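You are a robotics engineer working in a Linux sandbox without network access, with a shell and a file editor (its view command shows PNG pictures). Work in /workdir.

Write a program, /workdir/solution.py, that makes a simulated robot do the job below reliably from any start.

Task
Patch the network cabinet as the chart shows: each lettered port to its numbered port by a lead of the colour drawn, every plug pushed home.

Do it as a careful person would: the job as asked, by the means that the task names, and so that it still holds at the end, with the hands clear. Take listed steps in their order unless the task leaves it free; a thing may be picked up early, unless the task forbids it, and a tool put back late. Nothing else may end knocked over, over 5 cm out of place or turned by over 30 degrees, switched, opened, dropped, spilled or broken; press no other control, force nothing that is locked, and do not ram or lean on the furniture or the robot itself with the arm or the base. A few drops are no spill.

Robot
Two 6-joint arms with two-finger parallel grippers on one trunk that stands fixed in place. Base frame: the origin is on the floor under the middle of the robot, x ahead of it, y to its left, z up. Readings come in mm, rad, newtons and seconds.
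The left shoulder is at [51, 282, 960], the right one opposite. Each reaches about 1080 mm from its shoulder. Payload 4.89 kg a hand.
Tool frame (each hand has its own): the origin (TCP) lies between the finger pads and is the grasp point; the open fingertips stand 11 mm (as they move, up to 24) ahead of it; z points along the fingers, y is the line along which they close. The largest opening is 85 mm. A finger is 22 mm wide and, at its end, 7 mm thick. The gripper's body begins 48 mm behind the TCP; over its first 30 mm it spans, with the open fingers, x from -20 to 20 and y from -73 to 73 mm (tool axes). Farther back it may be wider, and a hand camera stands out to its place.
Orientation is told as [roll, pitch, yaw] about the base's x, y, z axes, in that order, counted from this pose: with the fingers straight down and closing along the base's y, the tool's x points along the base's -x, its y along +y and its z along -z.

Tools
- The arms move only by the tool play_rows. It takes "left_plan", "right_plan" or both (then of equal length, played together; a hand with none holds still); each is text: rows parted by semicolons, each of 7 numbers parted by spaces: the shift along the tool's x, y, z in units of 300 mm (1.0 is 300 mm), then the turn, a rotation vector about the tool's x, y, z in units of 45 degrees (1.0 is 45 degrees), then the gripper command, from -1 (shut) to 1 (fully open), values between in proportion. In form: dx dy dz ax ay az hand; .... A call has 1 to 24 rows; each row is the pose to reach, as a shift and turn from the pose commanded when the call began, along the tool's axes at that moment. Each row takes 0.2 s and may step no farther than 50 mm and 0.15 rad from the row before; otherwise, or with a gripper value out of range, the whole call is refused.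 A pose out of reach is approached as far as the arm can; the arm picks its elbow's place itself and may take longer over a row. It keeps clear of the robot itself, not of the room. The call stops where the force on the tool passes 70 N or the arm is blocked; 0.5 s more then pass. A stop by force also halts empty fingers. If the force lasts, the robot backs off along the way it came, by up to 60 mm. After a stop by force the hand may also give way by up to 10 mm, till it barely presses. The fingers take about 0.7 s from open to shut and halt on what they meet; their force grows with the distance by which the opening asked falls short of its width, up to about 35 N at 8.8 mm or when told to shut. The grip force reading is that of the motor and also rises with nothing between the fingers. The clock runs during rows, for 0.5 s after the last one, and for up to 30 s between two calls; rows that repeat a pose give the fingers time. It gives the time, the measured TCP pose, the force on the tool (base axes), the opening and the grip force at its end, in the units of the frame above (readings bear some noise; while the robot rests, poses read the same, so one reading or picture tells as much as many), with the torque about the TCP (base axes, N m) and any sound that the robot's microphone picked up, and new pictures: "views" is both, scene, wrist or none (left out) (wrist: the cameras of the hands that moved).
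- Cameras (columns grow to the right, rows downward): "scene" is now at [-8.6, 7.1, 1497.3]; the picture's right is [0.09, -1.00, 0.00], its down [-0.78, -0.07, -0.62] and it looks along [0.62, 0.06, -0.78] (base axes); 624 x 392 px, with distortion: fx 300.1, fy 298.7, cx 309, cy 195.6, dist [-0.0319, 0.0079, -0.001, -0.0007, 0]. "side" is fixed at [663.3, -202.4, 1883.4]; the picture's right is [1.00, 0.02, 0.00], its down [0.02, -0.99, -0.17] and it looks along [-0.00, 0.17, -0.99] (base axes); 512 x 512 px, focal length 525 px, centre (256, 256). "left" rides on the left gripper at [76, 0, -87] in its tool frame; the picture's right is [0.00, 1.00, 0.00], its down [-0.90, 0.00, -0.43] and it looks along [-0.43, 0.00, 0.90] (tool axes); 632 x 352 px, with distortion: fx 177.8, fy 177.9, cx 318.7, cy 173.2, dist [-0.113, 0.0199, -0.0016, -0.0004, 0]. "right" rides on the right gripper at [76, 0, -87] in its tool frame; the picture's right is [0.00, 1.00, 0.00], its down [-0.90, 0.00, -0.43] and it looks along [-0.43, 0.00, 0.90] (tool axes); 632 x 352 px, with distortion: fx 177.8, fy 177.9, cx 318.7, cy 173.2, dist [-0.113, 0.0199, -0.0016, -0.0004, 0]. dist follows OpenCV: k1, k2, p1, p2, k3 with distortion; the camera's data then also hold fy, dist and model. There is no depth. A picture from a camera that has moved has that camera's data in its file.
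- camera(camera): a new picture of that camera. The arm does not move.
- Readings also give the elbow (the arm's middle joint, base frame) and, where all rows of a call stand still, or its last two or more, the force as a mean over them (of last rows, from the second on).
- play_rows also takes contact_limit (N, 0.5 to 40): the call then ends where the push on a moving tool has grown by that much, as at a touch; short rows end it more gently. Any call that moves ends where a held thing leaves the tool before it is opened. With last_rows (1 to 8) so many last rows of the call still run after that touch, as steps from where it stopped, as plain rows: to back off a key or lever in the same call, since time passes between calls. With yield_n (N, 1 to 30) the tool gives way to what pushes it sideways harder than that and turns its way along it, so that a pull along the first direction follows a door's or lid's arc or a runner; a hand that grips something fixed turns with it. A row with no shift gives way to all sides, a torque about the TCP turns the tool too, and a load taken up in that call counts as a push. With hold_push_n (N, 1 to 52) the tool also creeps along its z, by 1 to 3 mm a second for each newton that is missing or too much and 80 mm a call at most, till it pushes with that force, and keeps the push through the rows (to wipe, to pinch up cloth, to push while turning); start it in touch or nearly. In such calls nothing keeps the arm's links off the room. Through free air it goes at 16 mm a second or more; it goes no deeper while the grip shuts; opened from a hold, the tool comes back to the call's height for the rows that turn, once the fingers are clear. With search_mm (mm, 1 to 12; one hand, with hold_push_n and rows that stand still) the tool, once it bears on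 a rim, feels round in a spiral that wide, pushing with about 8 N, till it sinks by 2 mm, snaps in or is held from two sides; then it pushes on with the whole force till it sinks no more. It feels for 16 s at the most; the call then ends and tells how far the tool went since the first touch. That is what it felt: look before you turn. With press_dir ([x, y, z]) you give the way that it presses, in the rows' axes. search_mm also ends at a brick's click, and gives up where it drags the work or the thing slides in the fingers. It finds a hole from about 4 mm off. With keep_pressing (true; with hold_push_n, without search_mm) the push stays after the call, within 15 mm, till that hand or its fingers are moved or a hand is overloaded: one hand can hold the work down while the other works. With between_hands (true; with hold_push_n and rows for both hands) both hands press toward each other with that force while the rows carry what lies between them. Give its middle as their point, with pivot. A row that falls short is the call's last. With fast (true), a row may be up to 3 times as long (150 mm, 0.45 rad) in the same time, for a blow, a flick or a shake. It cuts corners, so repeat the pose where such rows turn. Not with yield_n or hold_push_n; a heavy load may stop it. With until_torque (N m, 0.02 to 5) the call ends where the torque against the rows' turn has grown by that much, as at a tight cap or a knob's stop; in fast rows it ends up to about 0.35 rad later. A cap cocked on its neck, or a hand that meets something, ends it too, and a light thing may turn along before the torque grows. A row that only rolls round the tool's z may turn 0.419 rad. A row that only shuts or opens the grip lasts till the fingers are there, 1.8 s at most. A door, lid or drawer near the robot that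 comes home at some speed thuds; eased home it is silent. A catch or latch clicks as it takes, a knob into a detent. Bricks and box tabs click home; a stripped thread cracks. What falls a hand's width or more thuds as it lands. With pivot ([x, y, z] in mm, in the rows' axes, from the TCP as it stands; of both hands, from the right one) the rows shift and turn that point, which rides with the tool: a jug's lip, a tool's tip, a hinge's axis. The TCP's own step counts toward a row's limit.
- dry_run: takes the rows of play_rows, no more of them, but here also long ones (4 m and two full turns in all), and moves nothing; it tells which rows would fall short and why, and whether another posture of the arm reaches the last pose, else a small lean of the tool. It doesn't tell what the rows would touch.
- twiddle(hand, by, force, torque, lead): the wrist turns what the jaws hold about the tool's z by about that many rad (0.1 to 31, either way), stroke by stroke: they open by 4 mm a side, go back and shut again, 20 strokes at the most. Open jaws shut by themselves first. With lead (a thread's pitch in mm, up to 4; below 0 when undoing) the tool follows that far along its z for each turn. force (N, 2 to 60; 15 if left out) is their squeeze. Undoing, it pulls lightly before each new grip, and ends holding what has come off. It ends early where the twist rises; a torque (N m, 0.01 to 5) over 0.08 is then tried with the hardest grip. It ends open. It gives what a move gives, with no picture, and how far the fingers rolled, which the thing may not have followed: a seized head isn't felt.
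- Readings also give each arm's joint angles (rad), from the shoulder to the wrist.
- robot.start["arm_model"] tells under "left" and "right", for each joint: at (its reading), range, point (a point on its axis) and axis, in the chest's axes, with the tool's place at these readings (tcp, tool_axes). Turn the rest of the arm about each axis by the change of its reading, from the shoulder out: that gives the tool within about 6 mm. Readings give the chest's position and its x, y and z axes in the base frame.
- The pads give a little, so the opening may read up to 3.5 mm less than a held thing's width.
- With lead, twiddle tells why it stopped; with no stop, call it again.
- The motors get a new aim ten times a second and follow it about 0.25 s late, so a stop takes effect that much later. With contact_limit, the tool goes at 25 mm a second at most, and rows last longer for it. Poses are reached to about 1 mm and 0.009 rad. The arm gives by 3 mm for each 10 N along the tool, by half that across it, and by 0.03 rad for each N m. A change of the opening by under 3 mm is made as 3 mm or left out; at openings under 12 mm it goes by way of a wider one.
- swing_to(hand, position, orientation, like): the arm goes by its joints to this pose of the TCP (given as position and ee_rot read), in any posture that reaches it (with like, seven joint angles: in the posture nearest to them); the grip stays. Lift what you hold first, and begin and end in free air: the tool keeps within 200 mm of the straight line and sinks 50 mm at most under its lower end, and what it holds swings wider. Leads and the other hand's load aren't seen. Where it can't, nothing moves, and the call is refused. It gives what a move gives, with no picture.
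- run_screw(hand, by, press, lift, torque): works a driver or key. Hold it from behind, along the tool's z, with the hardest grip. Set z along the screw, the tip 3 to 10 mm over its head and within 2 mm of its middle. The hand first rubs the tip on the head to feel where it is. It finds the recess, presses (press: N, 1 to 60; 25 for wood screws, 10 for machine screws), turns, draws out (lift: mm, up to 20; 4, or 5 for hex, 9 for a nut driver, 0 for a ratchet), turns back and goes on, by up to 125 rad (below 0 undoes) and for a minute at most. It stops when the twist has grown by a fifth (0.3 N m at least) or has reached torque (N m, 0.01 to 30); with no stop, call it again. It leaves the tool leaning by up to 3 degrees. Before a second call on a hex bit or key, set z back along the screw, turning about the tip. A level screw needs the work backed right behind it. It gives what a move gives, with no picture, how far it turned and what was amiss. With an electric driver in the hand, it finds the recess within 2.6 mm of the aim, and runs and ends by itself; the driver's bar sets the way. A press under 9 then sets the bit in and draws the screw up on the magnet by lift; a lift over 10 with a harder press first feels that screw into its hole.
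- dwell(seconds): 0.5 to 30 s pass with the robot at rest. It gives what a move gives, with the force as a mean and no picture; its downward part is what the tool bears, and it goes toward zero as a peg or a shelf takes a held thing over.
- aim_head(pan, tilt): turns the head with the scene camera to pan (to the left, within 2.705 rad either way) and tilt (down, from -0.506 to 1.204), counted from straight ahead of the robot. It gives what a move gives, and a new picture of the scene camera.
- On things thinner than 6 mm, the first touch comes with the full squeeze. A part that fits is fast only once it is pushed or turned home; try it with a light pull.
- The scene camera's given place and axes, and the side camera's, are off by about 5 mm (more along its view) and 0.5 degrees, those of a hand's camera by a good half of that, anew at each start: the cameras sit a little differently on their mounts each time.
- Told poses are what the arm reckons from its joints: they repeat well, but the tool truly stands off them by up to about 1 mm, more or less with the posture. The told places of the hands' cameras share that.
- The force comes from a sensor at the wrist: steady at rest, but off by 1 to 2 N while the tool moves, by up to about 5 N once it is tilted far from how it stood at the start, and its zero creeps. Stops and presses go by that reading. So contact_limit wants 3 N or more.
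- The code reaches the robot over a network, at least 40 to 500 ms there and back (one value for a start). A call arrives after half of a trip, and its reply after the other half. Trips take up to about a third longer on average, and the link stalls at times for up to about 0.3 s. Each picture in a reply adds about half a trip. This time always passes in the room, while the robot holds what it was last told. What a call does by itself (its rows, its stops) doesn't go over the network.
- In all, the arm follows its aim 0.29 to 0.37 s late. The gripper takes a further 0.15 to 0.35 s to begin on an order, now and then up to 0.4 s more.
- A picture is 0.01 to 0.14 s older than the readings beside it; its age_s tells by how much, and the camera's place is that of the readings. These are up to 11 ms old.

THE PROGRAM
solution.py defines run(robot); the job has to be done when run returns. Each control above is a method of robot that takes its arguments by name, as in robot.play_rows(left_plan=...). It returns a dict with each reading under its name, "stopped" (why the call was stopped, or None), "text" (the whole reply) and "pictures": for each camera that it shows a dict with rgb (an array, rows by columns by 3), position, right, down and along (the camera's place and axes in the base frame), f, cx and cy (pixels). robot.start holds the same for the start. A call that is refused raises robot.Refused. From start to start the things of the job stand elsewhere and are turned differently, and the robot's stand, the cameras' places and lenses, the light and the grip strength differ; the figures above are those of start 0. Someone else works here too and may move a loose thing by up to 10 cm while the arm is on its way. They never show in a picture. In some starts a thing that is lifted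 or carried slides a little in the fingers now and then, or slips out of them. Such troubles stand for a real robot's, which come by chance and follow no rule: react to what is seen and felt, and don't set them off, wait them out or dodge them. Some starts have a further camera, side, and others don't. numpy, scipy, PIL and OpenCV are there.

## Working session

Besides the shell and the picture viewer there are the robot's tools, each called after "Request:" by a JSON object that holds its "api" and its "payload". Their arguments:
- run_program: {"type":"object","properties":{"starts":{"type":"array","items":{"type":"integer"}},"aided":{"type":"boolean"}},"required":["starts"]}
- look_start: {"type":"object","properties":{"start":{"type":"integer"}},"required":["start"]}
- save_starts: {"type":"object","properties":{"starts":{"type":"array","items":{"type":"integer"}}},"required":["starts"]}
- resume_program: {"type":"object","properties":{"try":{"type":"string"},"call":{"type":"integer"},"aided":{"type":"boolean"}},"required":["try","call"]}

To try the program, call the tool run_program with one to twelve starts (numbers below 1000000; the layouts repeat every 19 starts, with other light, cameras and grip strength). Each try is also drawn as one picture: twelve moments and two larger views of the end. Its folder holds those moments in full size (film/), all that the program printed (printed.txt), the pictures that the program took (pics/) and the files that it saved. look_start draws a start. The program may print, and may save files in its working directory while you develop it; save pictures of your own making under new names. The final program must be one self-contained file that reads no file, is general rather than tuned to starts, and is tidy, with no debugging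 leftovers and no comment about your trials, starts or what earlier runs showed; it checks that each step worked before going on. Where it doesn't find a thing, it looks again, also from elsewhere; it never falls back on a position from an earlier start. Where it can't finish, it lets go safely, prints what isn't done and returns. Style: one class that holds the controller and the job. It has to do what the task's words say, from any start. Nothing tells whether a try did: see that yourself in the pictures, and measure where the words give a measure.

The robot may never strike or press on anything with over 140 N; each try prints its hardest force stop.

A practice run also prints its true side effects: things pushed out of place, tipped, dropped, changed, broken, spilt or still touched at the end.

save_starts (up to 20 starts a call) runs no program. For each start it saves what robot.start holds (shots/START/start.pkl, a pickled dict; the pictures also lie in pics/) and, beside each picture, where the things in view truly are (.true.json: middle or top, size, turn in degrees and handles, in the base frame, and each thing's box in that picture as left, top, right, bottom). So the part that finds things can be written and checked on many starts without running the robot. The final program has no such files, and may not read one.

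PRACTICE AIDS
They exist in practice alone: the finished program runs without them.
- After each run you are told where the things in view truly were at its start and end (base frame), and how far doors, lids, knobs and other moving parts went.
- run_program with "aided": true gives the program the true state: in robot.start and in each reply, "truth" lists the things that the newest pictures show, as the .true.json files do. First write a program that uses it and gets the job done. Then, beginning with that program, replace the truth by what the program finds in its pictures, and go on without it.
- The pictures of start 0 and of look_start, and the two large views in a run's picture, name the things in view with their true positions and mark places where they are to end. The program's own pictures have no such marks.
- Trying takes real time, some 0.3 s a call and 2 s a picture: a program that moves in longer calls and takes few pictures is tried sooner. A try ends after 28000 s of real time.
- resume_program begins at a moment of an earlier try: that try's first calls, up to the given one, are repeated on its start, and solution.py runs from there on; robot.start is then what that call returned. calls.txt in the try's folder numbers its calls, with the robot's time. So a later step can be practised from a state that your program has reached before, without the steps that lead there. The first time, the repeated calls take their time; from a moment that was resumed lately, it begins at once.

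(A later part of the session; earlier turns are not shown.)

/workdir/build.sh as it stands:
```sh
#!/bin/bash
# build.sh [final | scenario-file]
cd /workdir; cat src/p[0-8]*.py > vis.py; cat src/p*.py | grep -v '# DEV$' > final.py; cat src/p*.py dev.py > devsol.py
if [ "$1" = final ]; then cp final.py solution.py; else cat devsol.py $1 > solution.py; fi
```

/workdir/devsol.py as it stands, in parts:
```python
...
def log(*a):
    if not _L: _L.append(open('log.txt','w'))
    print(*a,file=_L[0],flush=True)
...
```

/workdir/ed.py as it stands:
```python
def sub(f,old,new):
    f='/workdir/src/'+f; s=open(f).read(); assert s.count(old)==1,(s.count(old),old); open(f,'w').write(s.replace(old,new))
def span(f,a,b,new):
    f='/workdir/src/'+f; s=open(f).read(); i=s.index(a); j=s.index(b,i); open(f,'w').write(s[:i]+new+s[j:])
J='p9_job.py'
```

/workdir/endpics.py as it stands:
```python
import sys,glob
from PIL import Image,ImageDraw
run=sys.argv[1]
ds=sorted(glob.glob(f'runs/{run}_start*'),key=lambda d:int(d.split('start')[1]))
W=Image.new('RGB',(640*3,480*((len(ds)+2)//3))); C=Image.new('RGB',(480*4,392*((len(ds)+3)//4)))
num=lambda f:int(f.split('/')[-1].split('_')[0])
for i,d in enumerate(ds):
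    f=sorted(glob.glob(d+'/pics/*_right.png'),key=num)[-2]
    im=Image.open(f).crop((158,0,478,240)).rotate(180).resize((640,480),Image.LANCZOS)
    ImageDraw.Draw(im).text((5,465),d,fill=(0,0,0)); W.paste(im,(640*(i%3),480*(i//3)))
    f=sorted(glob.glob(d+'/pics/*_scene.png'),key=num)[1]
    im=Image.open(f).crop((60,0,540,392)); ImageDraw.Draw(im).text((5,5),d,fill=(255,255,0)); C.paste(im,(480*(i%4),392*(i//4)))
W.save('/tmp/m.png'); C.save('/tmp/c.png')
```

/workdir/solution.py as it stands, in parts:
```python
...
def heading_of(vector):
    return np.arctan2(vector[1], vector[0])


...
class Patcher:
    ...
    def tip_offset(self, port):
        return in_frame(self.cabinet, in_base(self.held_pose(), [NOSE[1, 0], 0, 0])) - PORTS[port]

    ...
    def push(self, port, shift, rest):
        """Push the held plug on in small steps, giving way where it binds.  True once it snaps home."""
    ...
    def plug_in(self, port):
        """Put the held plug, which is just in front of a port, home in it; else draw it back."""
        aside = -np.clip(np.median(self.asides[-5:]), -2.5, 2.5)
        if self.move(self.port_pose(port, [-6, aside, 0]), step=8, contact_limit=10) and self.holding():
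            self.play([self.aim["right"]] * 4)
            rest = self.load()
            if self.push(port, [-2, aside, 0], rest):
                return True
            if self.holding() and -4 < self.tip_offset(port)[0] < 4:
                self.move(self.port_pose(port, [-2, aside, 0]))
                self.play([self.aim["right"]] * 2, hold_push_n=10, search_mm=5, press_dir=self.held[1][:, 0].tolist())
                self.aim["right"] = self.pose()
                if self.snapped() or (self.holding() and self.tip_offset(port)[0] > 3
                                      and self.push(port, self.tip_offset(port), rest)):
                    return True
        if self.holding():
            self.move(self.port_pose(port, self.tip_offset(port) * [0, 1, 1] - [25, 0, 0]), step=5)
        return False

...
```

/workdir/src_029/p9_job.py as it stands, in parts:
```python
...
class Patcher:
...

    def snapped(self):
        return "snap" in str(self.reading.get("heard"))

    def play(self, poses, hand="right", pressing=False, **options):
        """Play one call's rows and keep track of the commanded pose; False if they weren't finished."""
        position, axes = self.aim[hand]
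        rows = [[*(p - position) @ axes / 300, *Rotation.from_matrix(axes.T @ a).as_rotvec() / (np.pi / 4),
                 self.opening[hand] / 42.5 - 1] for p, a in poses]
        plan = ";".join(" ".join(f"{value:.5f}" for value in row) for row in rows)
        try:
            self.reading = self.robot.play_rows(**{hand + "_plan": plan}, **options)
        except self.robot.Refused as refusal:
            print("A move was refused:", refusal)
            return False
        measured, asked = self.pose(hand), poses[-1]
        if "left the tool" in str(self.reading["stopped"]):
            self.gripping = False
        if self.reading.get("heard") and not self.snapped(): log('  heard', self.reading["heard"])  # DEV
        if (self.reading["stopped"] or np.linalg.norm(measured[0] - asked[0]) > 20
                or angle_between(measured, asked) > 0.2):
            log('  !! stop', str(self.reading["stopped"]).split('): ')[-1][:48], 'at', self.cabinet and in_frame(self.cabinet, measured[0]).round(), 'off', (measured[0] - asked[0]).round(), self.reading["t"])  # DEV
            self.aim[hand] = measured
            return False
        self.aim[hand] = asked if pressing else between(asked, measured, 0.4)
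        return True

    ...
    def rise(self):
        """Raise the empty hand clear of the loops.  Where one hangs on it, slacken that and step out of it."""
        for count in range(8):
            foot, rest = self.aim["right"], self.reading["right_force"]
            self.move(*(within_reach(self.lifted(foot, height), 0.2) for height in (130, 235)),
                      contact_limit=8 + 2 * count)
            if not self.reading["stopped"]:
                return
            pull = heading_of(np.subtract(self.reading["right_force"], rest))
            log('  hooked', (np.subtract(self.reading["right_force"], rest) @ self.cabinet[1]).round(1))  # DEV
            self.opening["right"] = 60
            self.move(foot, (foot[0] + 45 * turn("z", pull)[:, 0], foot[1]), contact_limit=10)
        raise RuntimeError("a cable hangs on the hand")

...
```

View /tmp/m.png

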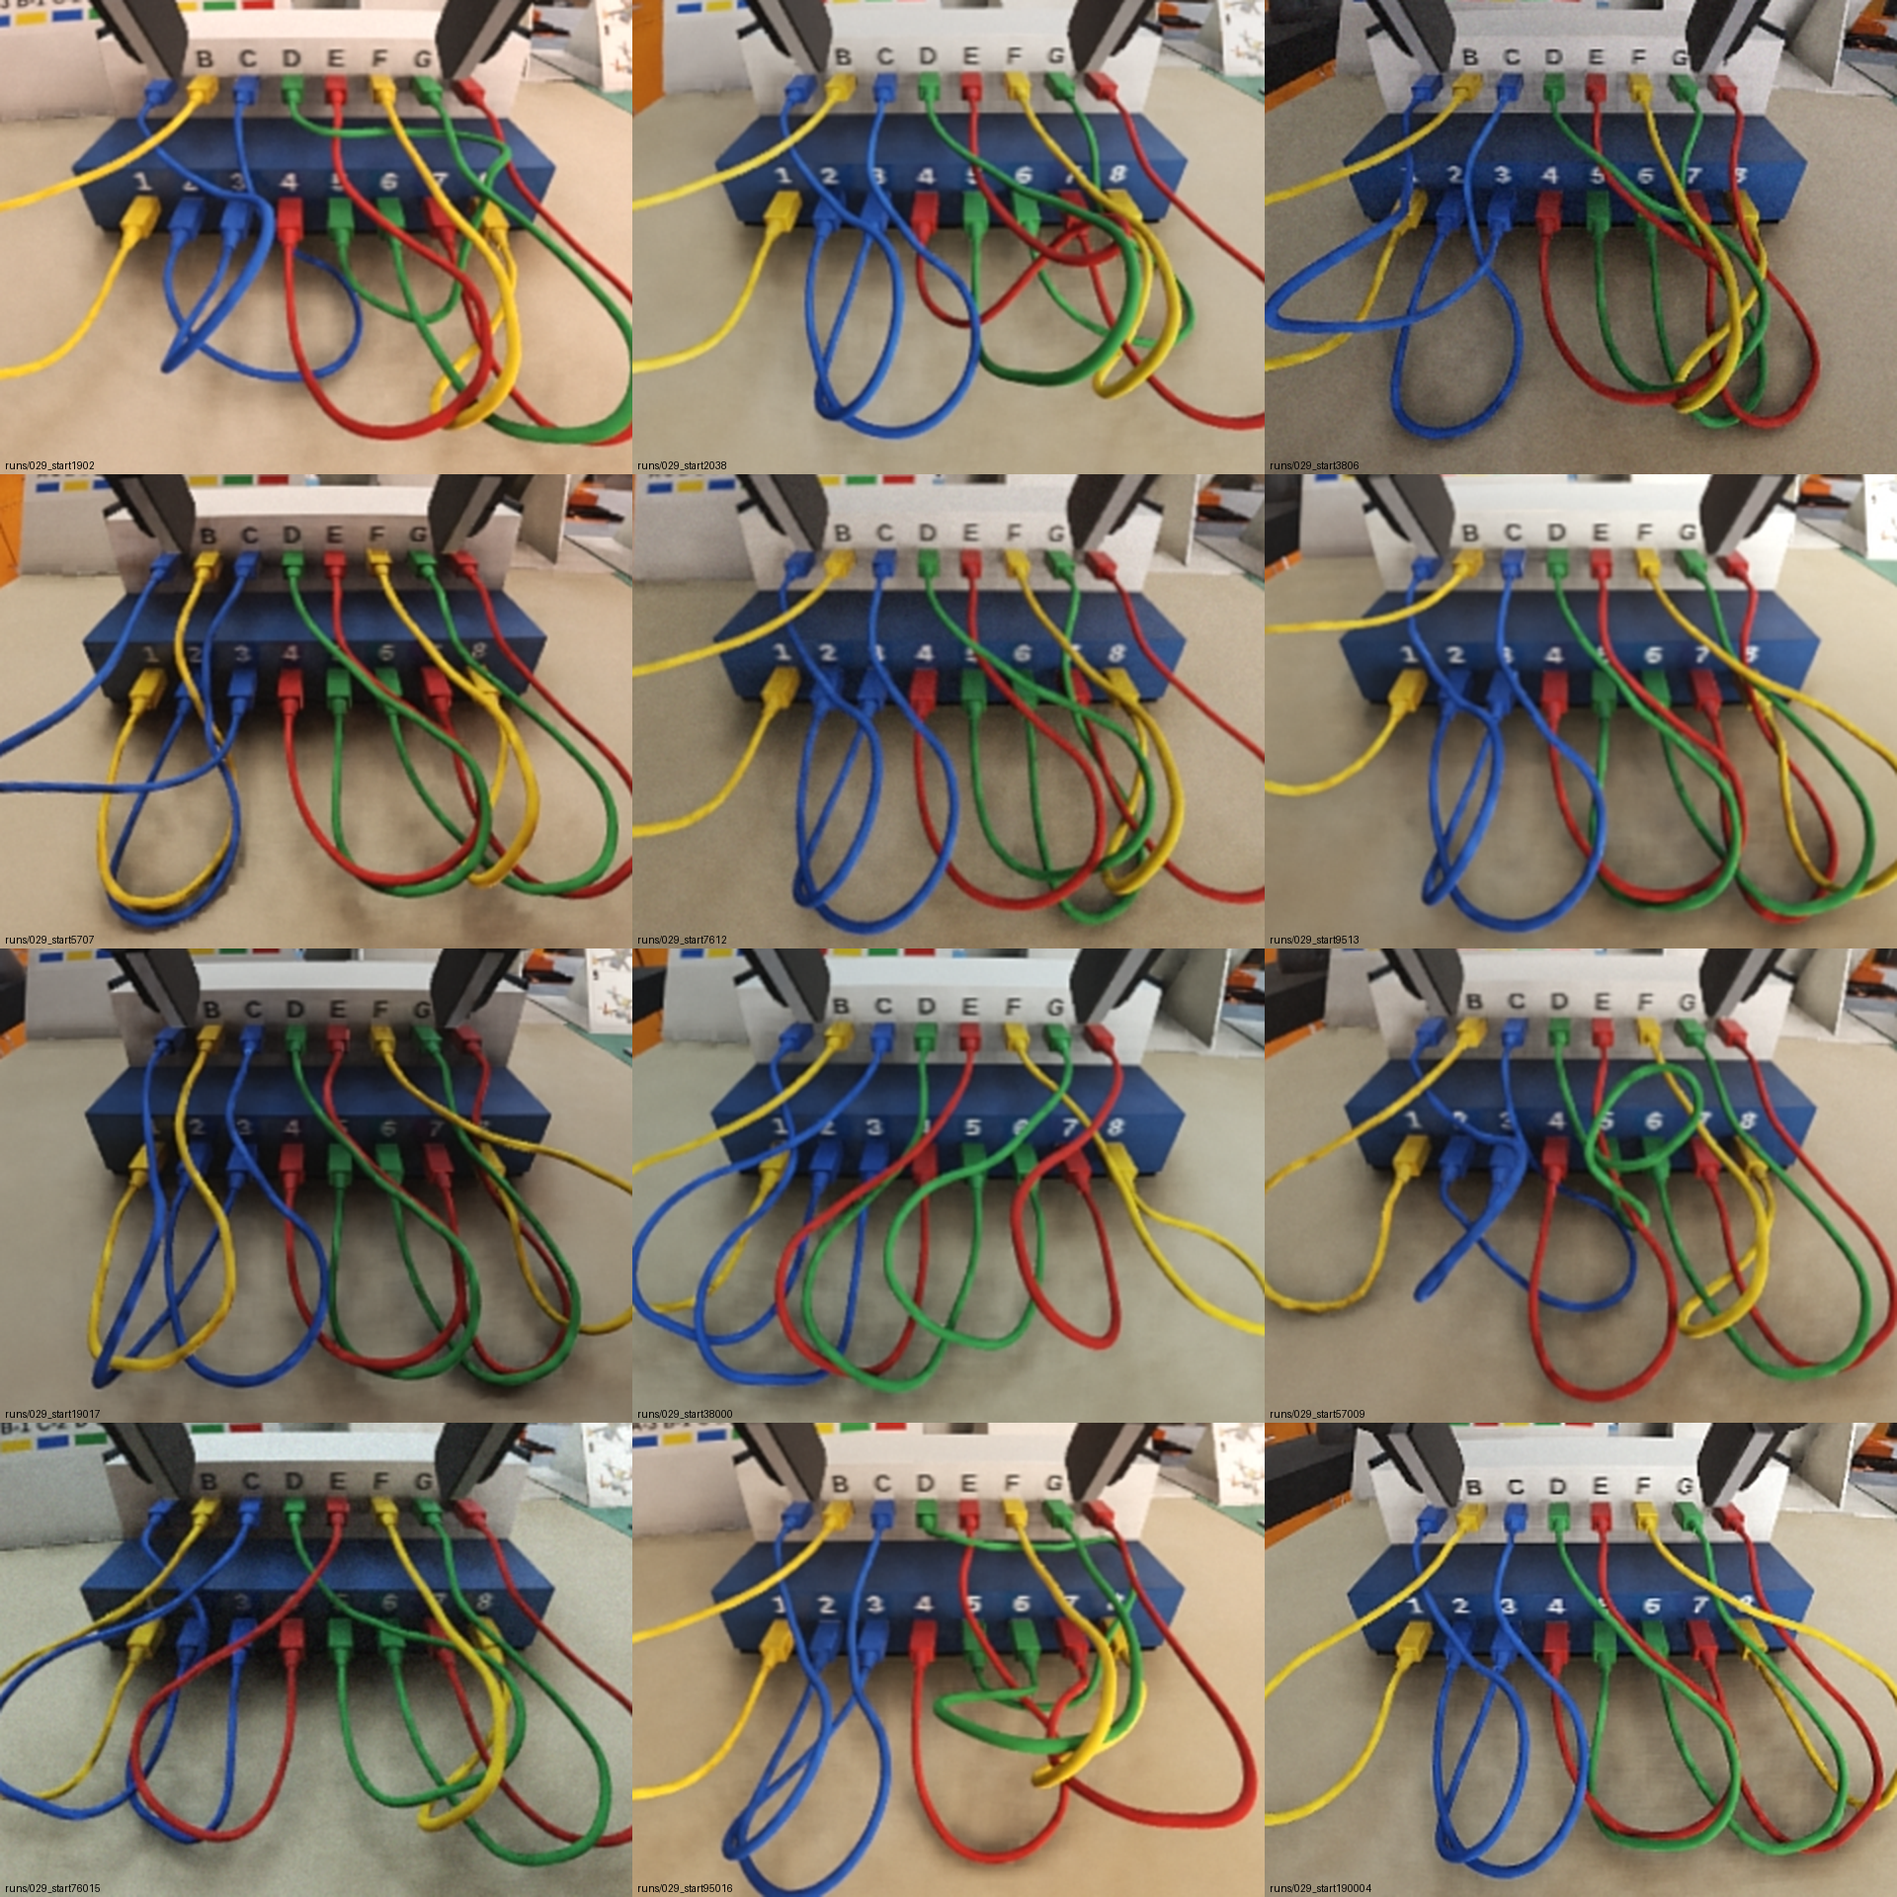

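View /tmp/c.png

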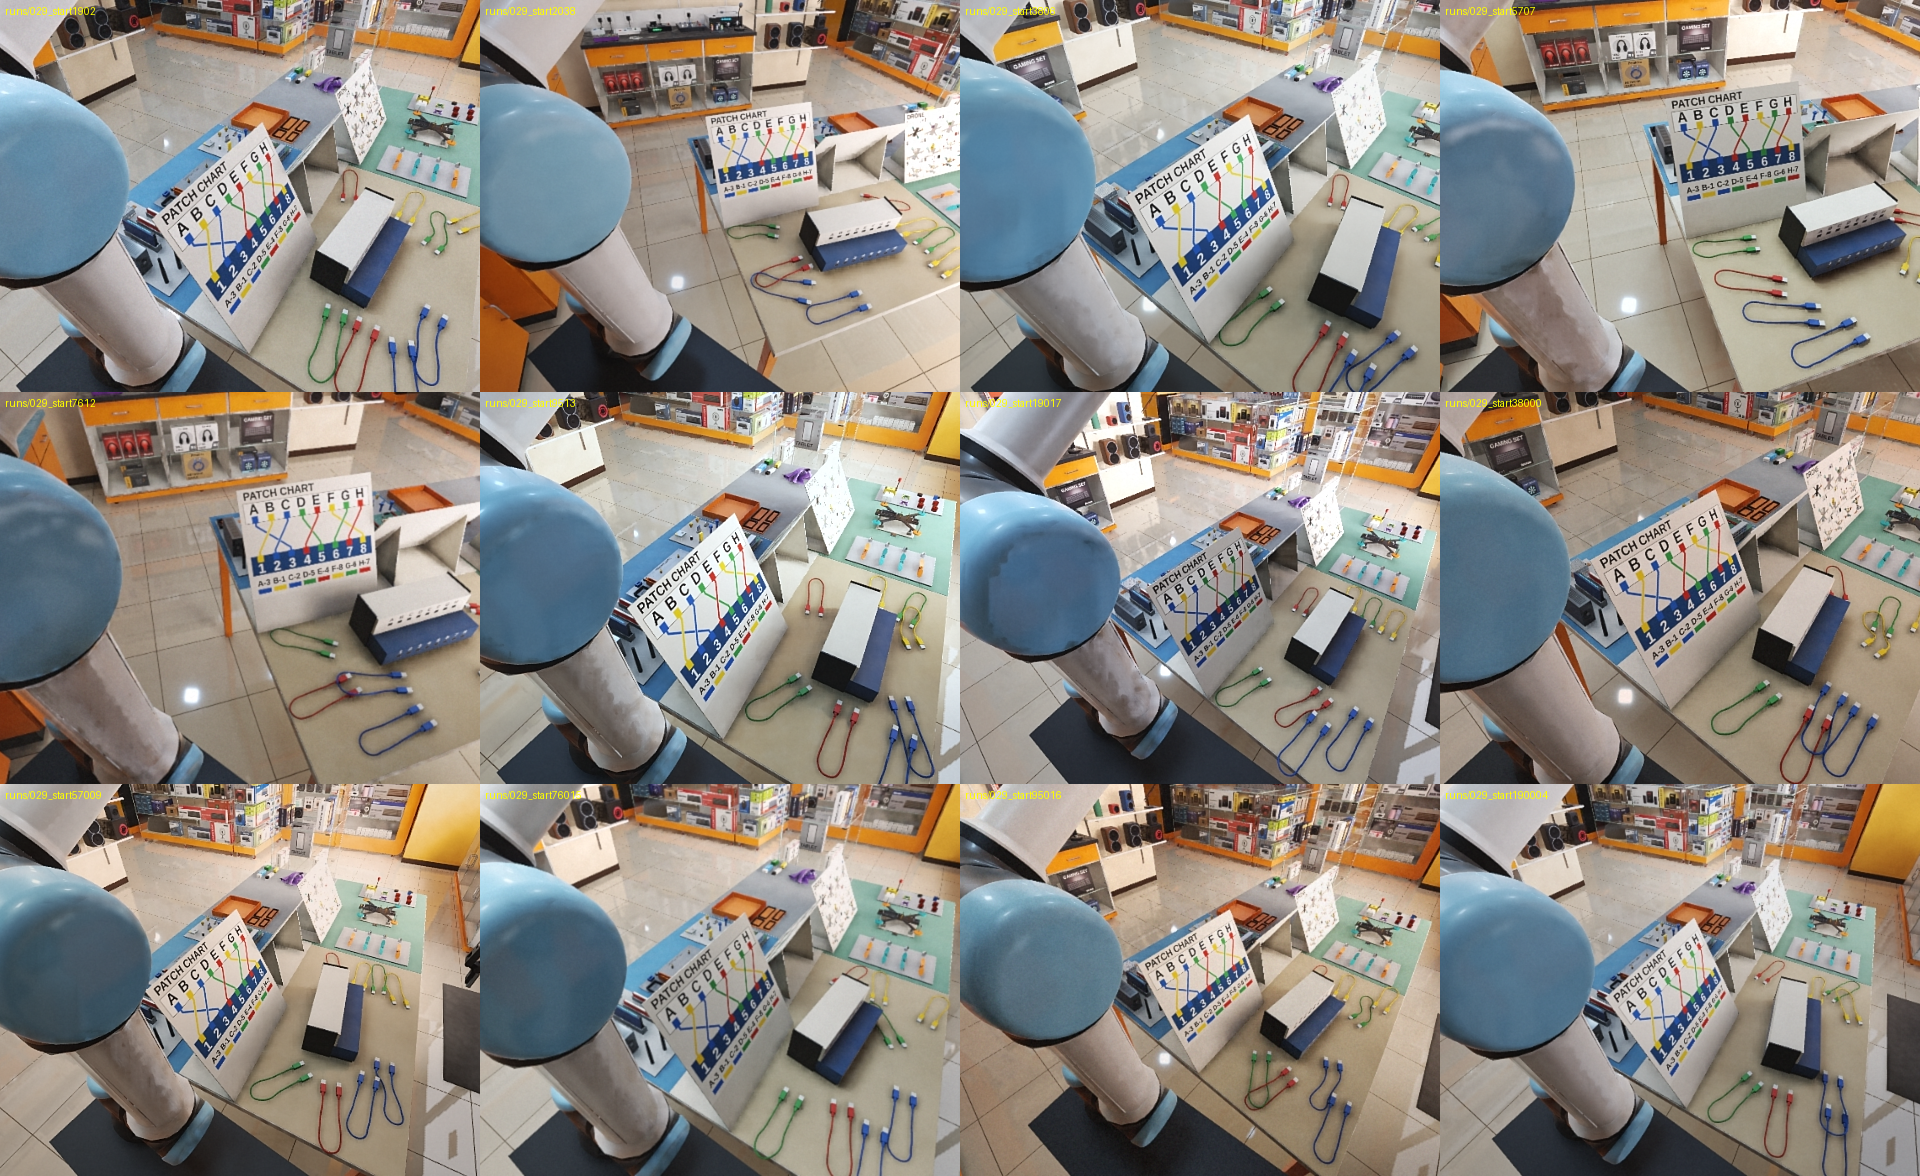

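```bash
cd /workdir && cat > pairs.py <<'E'
import sys,numpy as np
# per line: start, then upper x y, lower x y of blue, yellow, blue, green, red
CH={'b':{'A3','C2'},'y':{'B1','F8'},'g':{'D5','G6'},'r':{'E4','H7'}}
for l in sys.stdin:
    s,*v=l.split(); P=np.array(v,float).reshape(5,2,2); U,L=P[:,0],P[:,1]
    d=np.linalg.svd(np.vstack([U-U.mean(0),L-L.mean(0)]))[2][0]; d*=np.sign(d[0]); n=np.array([-d[1],d[0]])
    o=min(U[[0,2]]@d); names=['ABCDEFGH'[round((u@d-o)/30)]+str(round((w@d-o)/30)+1) for u,w in P]
    dep=np.r_[U@n-65,L@n]
    print(s,names,all(x in CH[c] for x,c in zip(names,'bybgr')),'depth spread %.1f'%np.ptp(dep))
E
python3 pairs.py <<'E'
1902 583 69 548 5 673 62 728 -8 524 73 578 3 614 67 639 0 642 65 609 2
2038 643 23 578 -4 620 45 555 16 598 63 599 -24 665 3 643 -64 686 -17 621 -44
3806 588 -15 562 -82 558 -17 534 -84 529 -19 593 -80 619 -13 652 -76 648 -12 622 -78
5707 700 51 638 15 774 -1 785 -89 651 85 663 -2 726 33 711 -36 749 16 687 -19
7612 674 63 680 -25 697 46 634 12 721 27 657 -7 745 8 728 -62 768 -9 704 -43
9513 608 15 583 -51 577 13 553 -54 548 11 612 -49 638 18 672 -44 667 19 643 -47
19017 603 -23 565 -83 574 -18 535 -80 544 -15 594 -86 633 -26 654 -93 662 -29 625 -90
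38000 581 108 642 43 612 108 582 43 643 107 612 43 761 106 732 42 791 106 762 42
57009 608 102 594 32 579 95 566 25 551 89 623 38 638 110 683 54 666 116 652 46
76015 589 65 552 4 678 55 730 -16 528 72 582 0 619 62 641 -5 738 48 700 -13
95016 545 75 588 -2 691 41 734 -37 604 61 560 4 633 54 647 -16 661 47 617 -8
190004 541 4 613 -46 569 10 556 -60 600 17 585 -53 629 24 672 -33 657 30 644 -40
E
python3 - <<'E'
from ed import *
sub(J,'''        if "left the tool" in str(self.reading["stopped"]):
            self.gripping = False
''','''        if self.heard("thud"):
            print("Something was heard to fall.")
        if "left the tool" in str(self.reading["stopped"]):
            print("A lead slipped out of the fingers.")
            self.gripping = False
''')
sub(J,'''    def snapped(self):
        return "snap" in str(self.reading.get("heard"))
''','''    def heard(self, sound):
        return sound in str(self.reading.get("heard"))
''')
sub(J,'''            pull = heading_of(np.subtract(''','''            print("The hand caught on something as it rose.")
            pull = heading_of(np.subtract(''')
f='src/p9_job.py'; s=open(f).read().replace('self.snapped()','self.heard("snap")'); open(f,'w').write(s)
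E
./build.sh final && python3 -c "import solution" && grep -c "DEV\|log(\|snapped" solution.py; awk 'length>120' solution.py; diff final_v8.py solution.py; rm -rf src_030; cp -r src src_030; cp solution.py final_v9.py; python3 -c "print([s%19 for s in (2851,4753,6658,8560,11411,13314,15218,24705,34206,47509,66516,285013)])"
```

```text
1902 ['C2', 'F8', 'A3', 'D5', 'E4'] True depth spread 1.6
2038 ['C2', 'B1', 'A3', 'D5', 'E4'] True depth spread 2.0
3806 ['C2', 'B1', 'A3', 'D5', 'E4'] True depth spread 0.9
5707 ['C2', 'F8', 'A3', 'D5', 'E4'] True depth spread 0.8
7612 ['A3', 'B1', 'C2', 'D5', 'E4'] True depth spread 1.6
9513 ['C2', 'B1', 'A3', 'D5', 'E4'] True depth spread 1.8
19017 ['C2', 'B1', 'A3', 'D5', 'E4'] True depth spread 1.6
38000 ['A3', 'B1', 'C2', 'G6', 'H7'] True depth spread 1.1
57009 ['C2', 'B1', 'A3', 'D5', 'E4'] True depth spread 1.6
76015 ['C2', 'F8', 'A3', 'D5', 'H7'] True depth spread 1.7
95016 ['A3', 'F8', 'C2', 'D5', 'E4'] True depth spread 1.4
190004 ['A3', 'B1', 'C2', 'D5', 'E4'] True depth spread 1.0
0
783,784c783,784
<     def snapped(self):
<         return "snap" in str(self.reading.get("heard"))
---
>     def heard(self, sound):
>         return sound in str(self.reading.get("heard"))
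797a798,799
>         if self.heard("thud"):
>             print("Something was heard to fall.")
798a801
>             print("A lead slipped out of the fingers.")
836a840
>             print("The hand caught on something as it rose.")
1327c1331
<                 return self.snapped()
---
>                 return self.heard("snap")
1330c1334
<             if self.snapped() or on_rim or -force[0] > 32 or tip[0] > HOME_DEPTH + (6 if -force[0] < 22 else 1):
---
>             if self.heard("snap") or on_rim or -force[0] > 32 or tip[0] > HOME_DEPTH + (6 if -force[0] < 22 else 1):
1336c1340
<         return self.snapped()
---
>         return self.heard("snap")
1350c1354
<                 if self.snapped() or (self.holding() and self.tip_offset(port)[0] > 3
---
>                 if self.heard("snap") or (self.holding() and self.tip_offset(port)[0] > 3
[1, 3, 8, 10, 11, 14, 18, 5, 6, 9, 16, 13]
```

```bash
cd /workdir && python3 - <<'E'
from ed import *
sub(J,'''
                                      and self.push(port, self.tip_offset(port), rest)):''','''
                                          and self.push(port, self.tip_offset(port), rest)):''')
E
./build.sh final && python3 -c "import solution" && rm -rf src_030 && cp -r src src_030 && cp solution.py final_v9.py; sed -n 1342,1362p solution.py
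```

```text
    def plug_in(self, port):
        """Put the held plug, which is just in front of a port, home in it; else draw it back."""
        aside = -np.clip(np.median(self.asides[-5:]), -2.5, 2.5)
        if self.move(self.port_pose(port, [-6, aside, 0]), step=8, contact_limit=10) and self.holding():
            self.play([self.aim["right"]] * 4)
            rest = self.load()
            if self.push(port, [-2, aside, 0], rest):
                return True
            if self.holding() and -4 < self.tip_offset(port)[0] < 4:
                self.move(self.port_pose(port, [-2, aside, 0]))
                self.play([self.aim["right"]] * 2, hold_push_n=10, search_mm=5, press_dir=self.held[1][:, 0].tolist())
                self.aim["right"] = self.pose()
                if self.heard("snap") or (self.holding() and self.tip_offset(port)[0] > 3
                                          and self.push(port, self.tip_offset(port), rest)):
                    return True
        if self.holding():
            self.move(self.port_pose(port, self.tip_offset(port) * [0, 1, 1] - [25, 0, 0]), step=5)
        return False

    def seat(self, port, colour):
        """Plug the held plug in, and let go of it if it went home."""
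```

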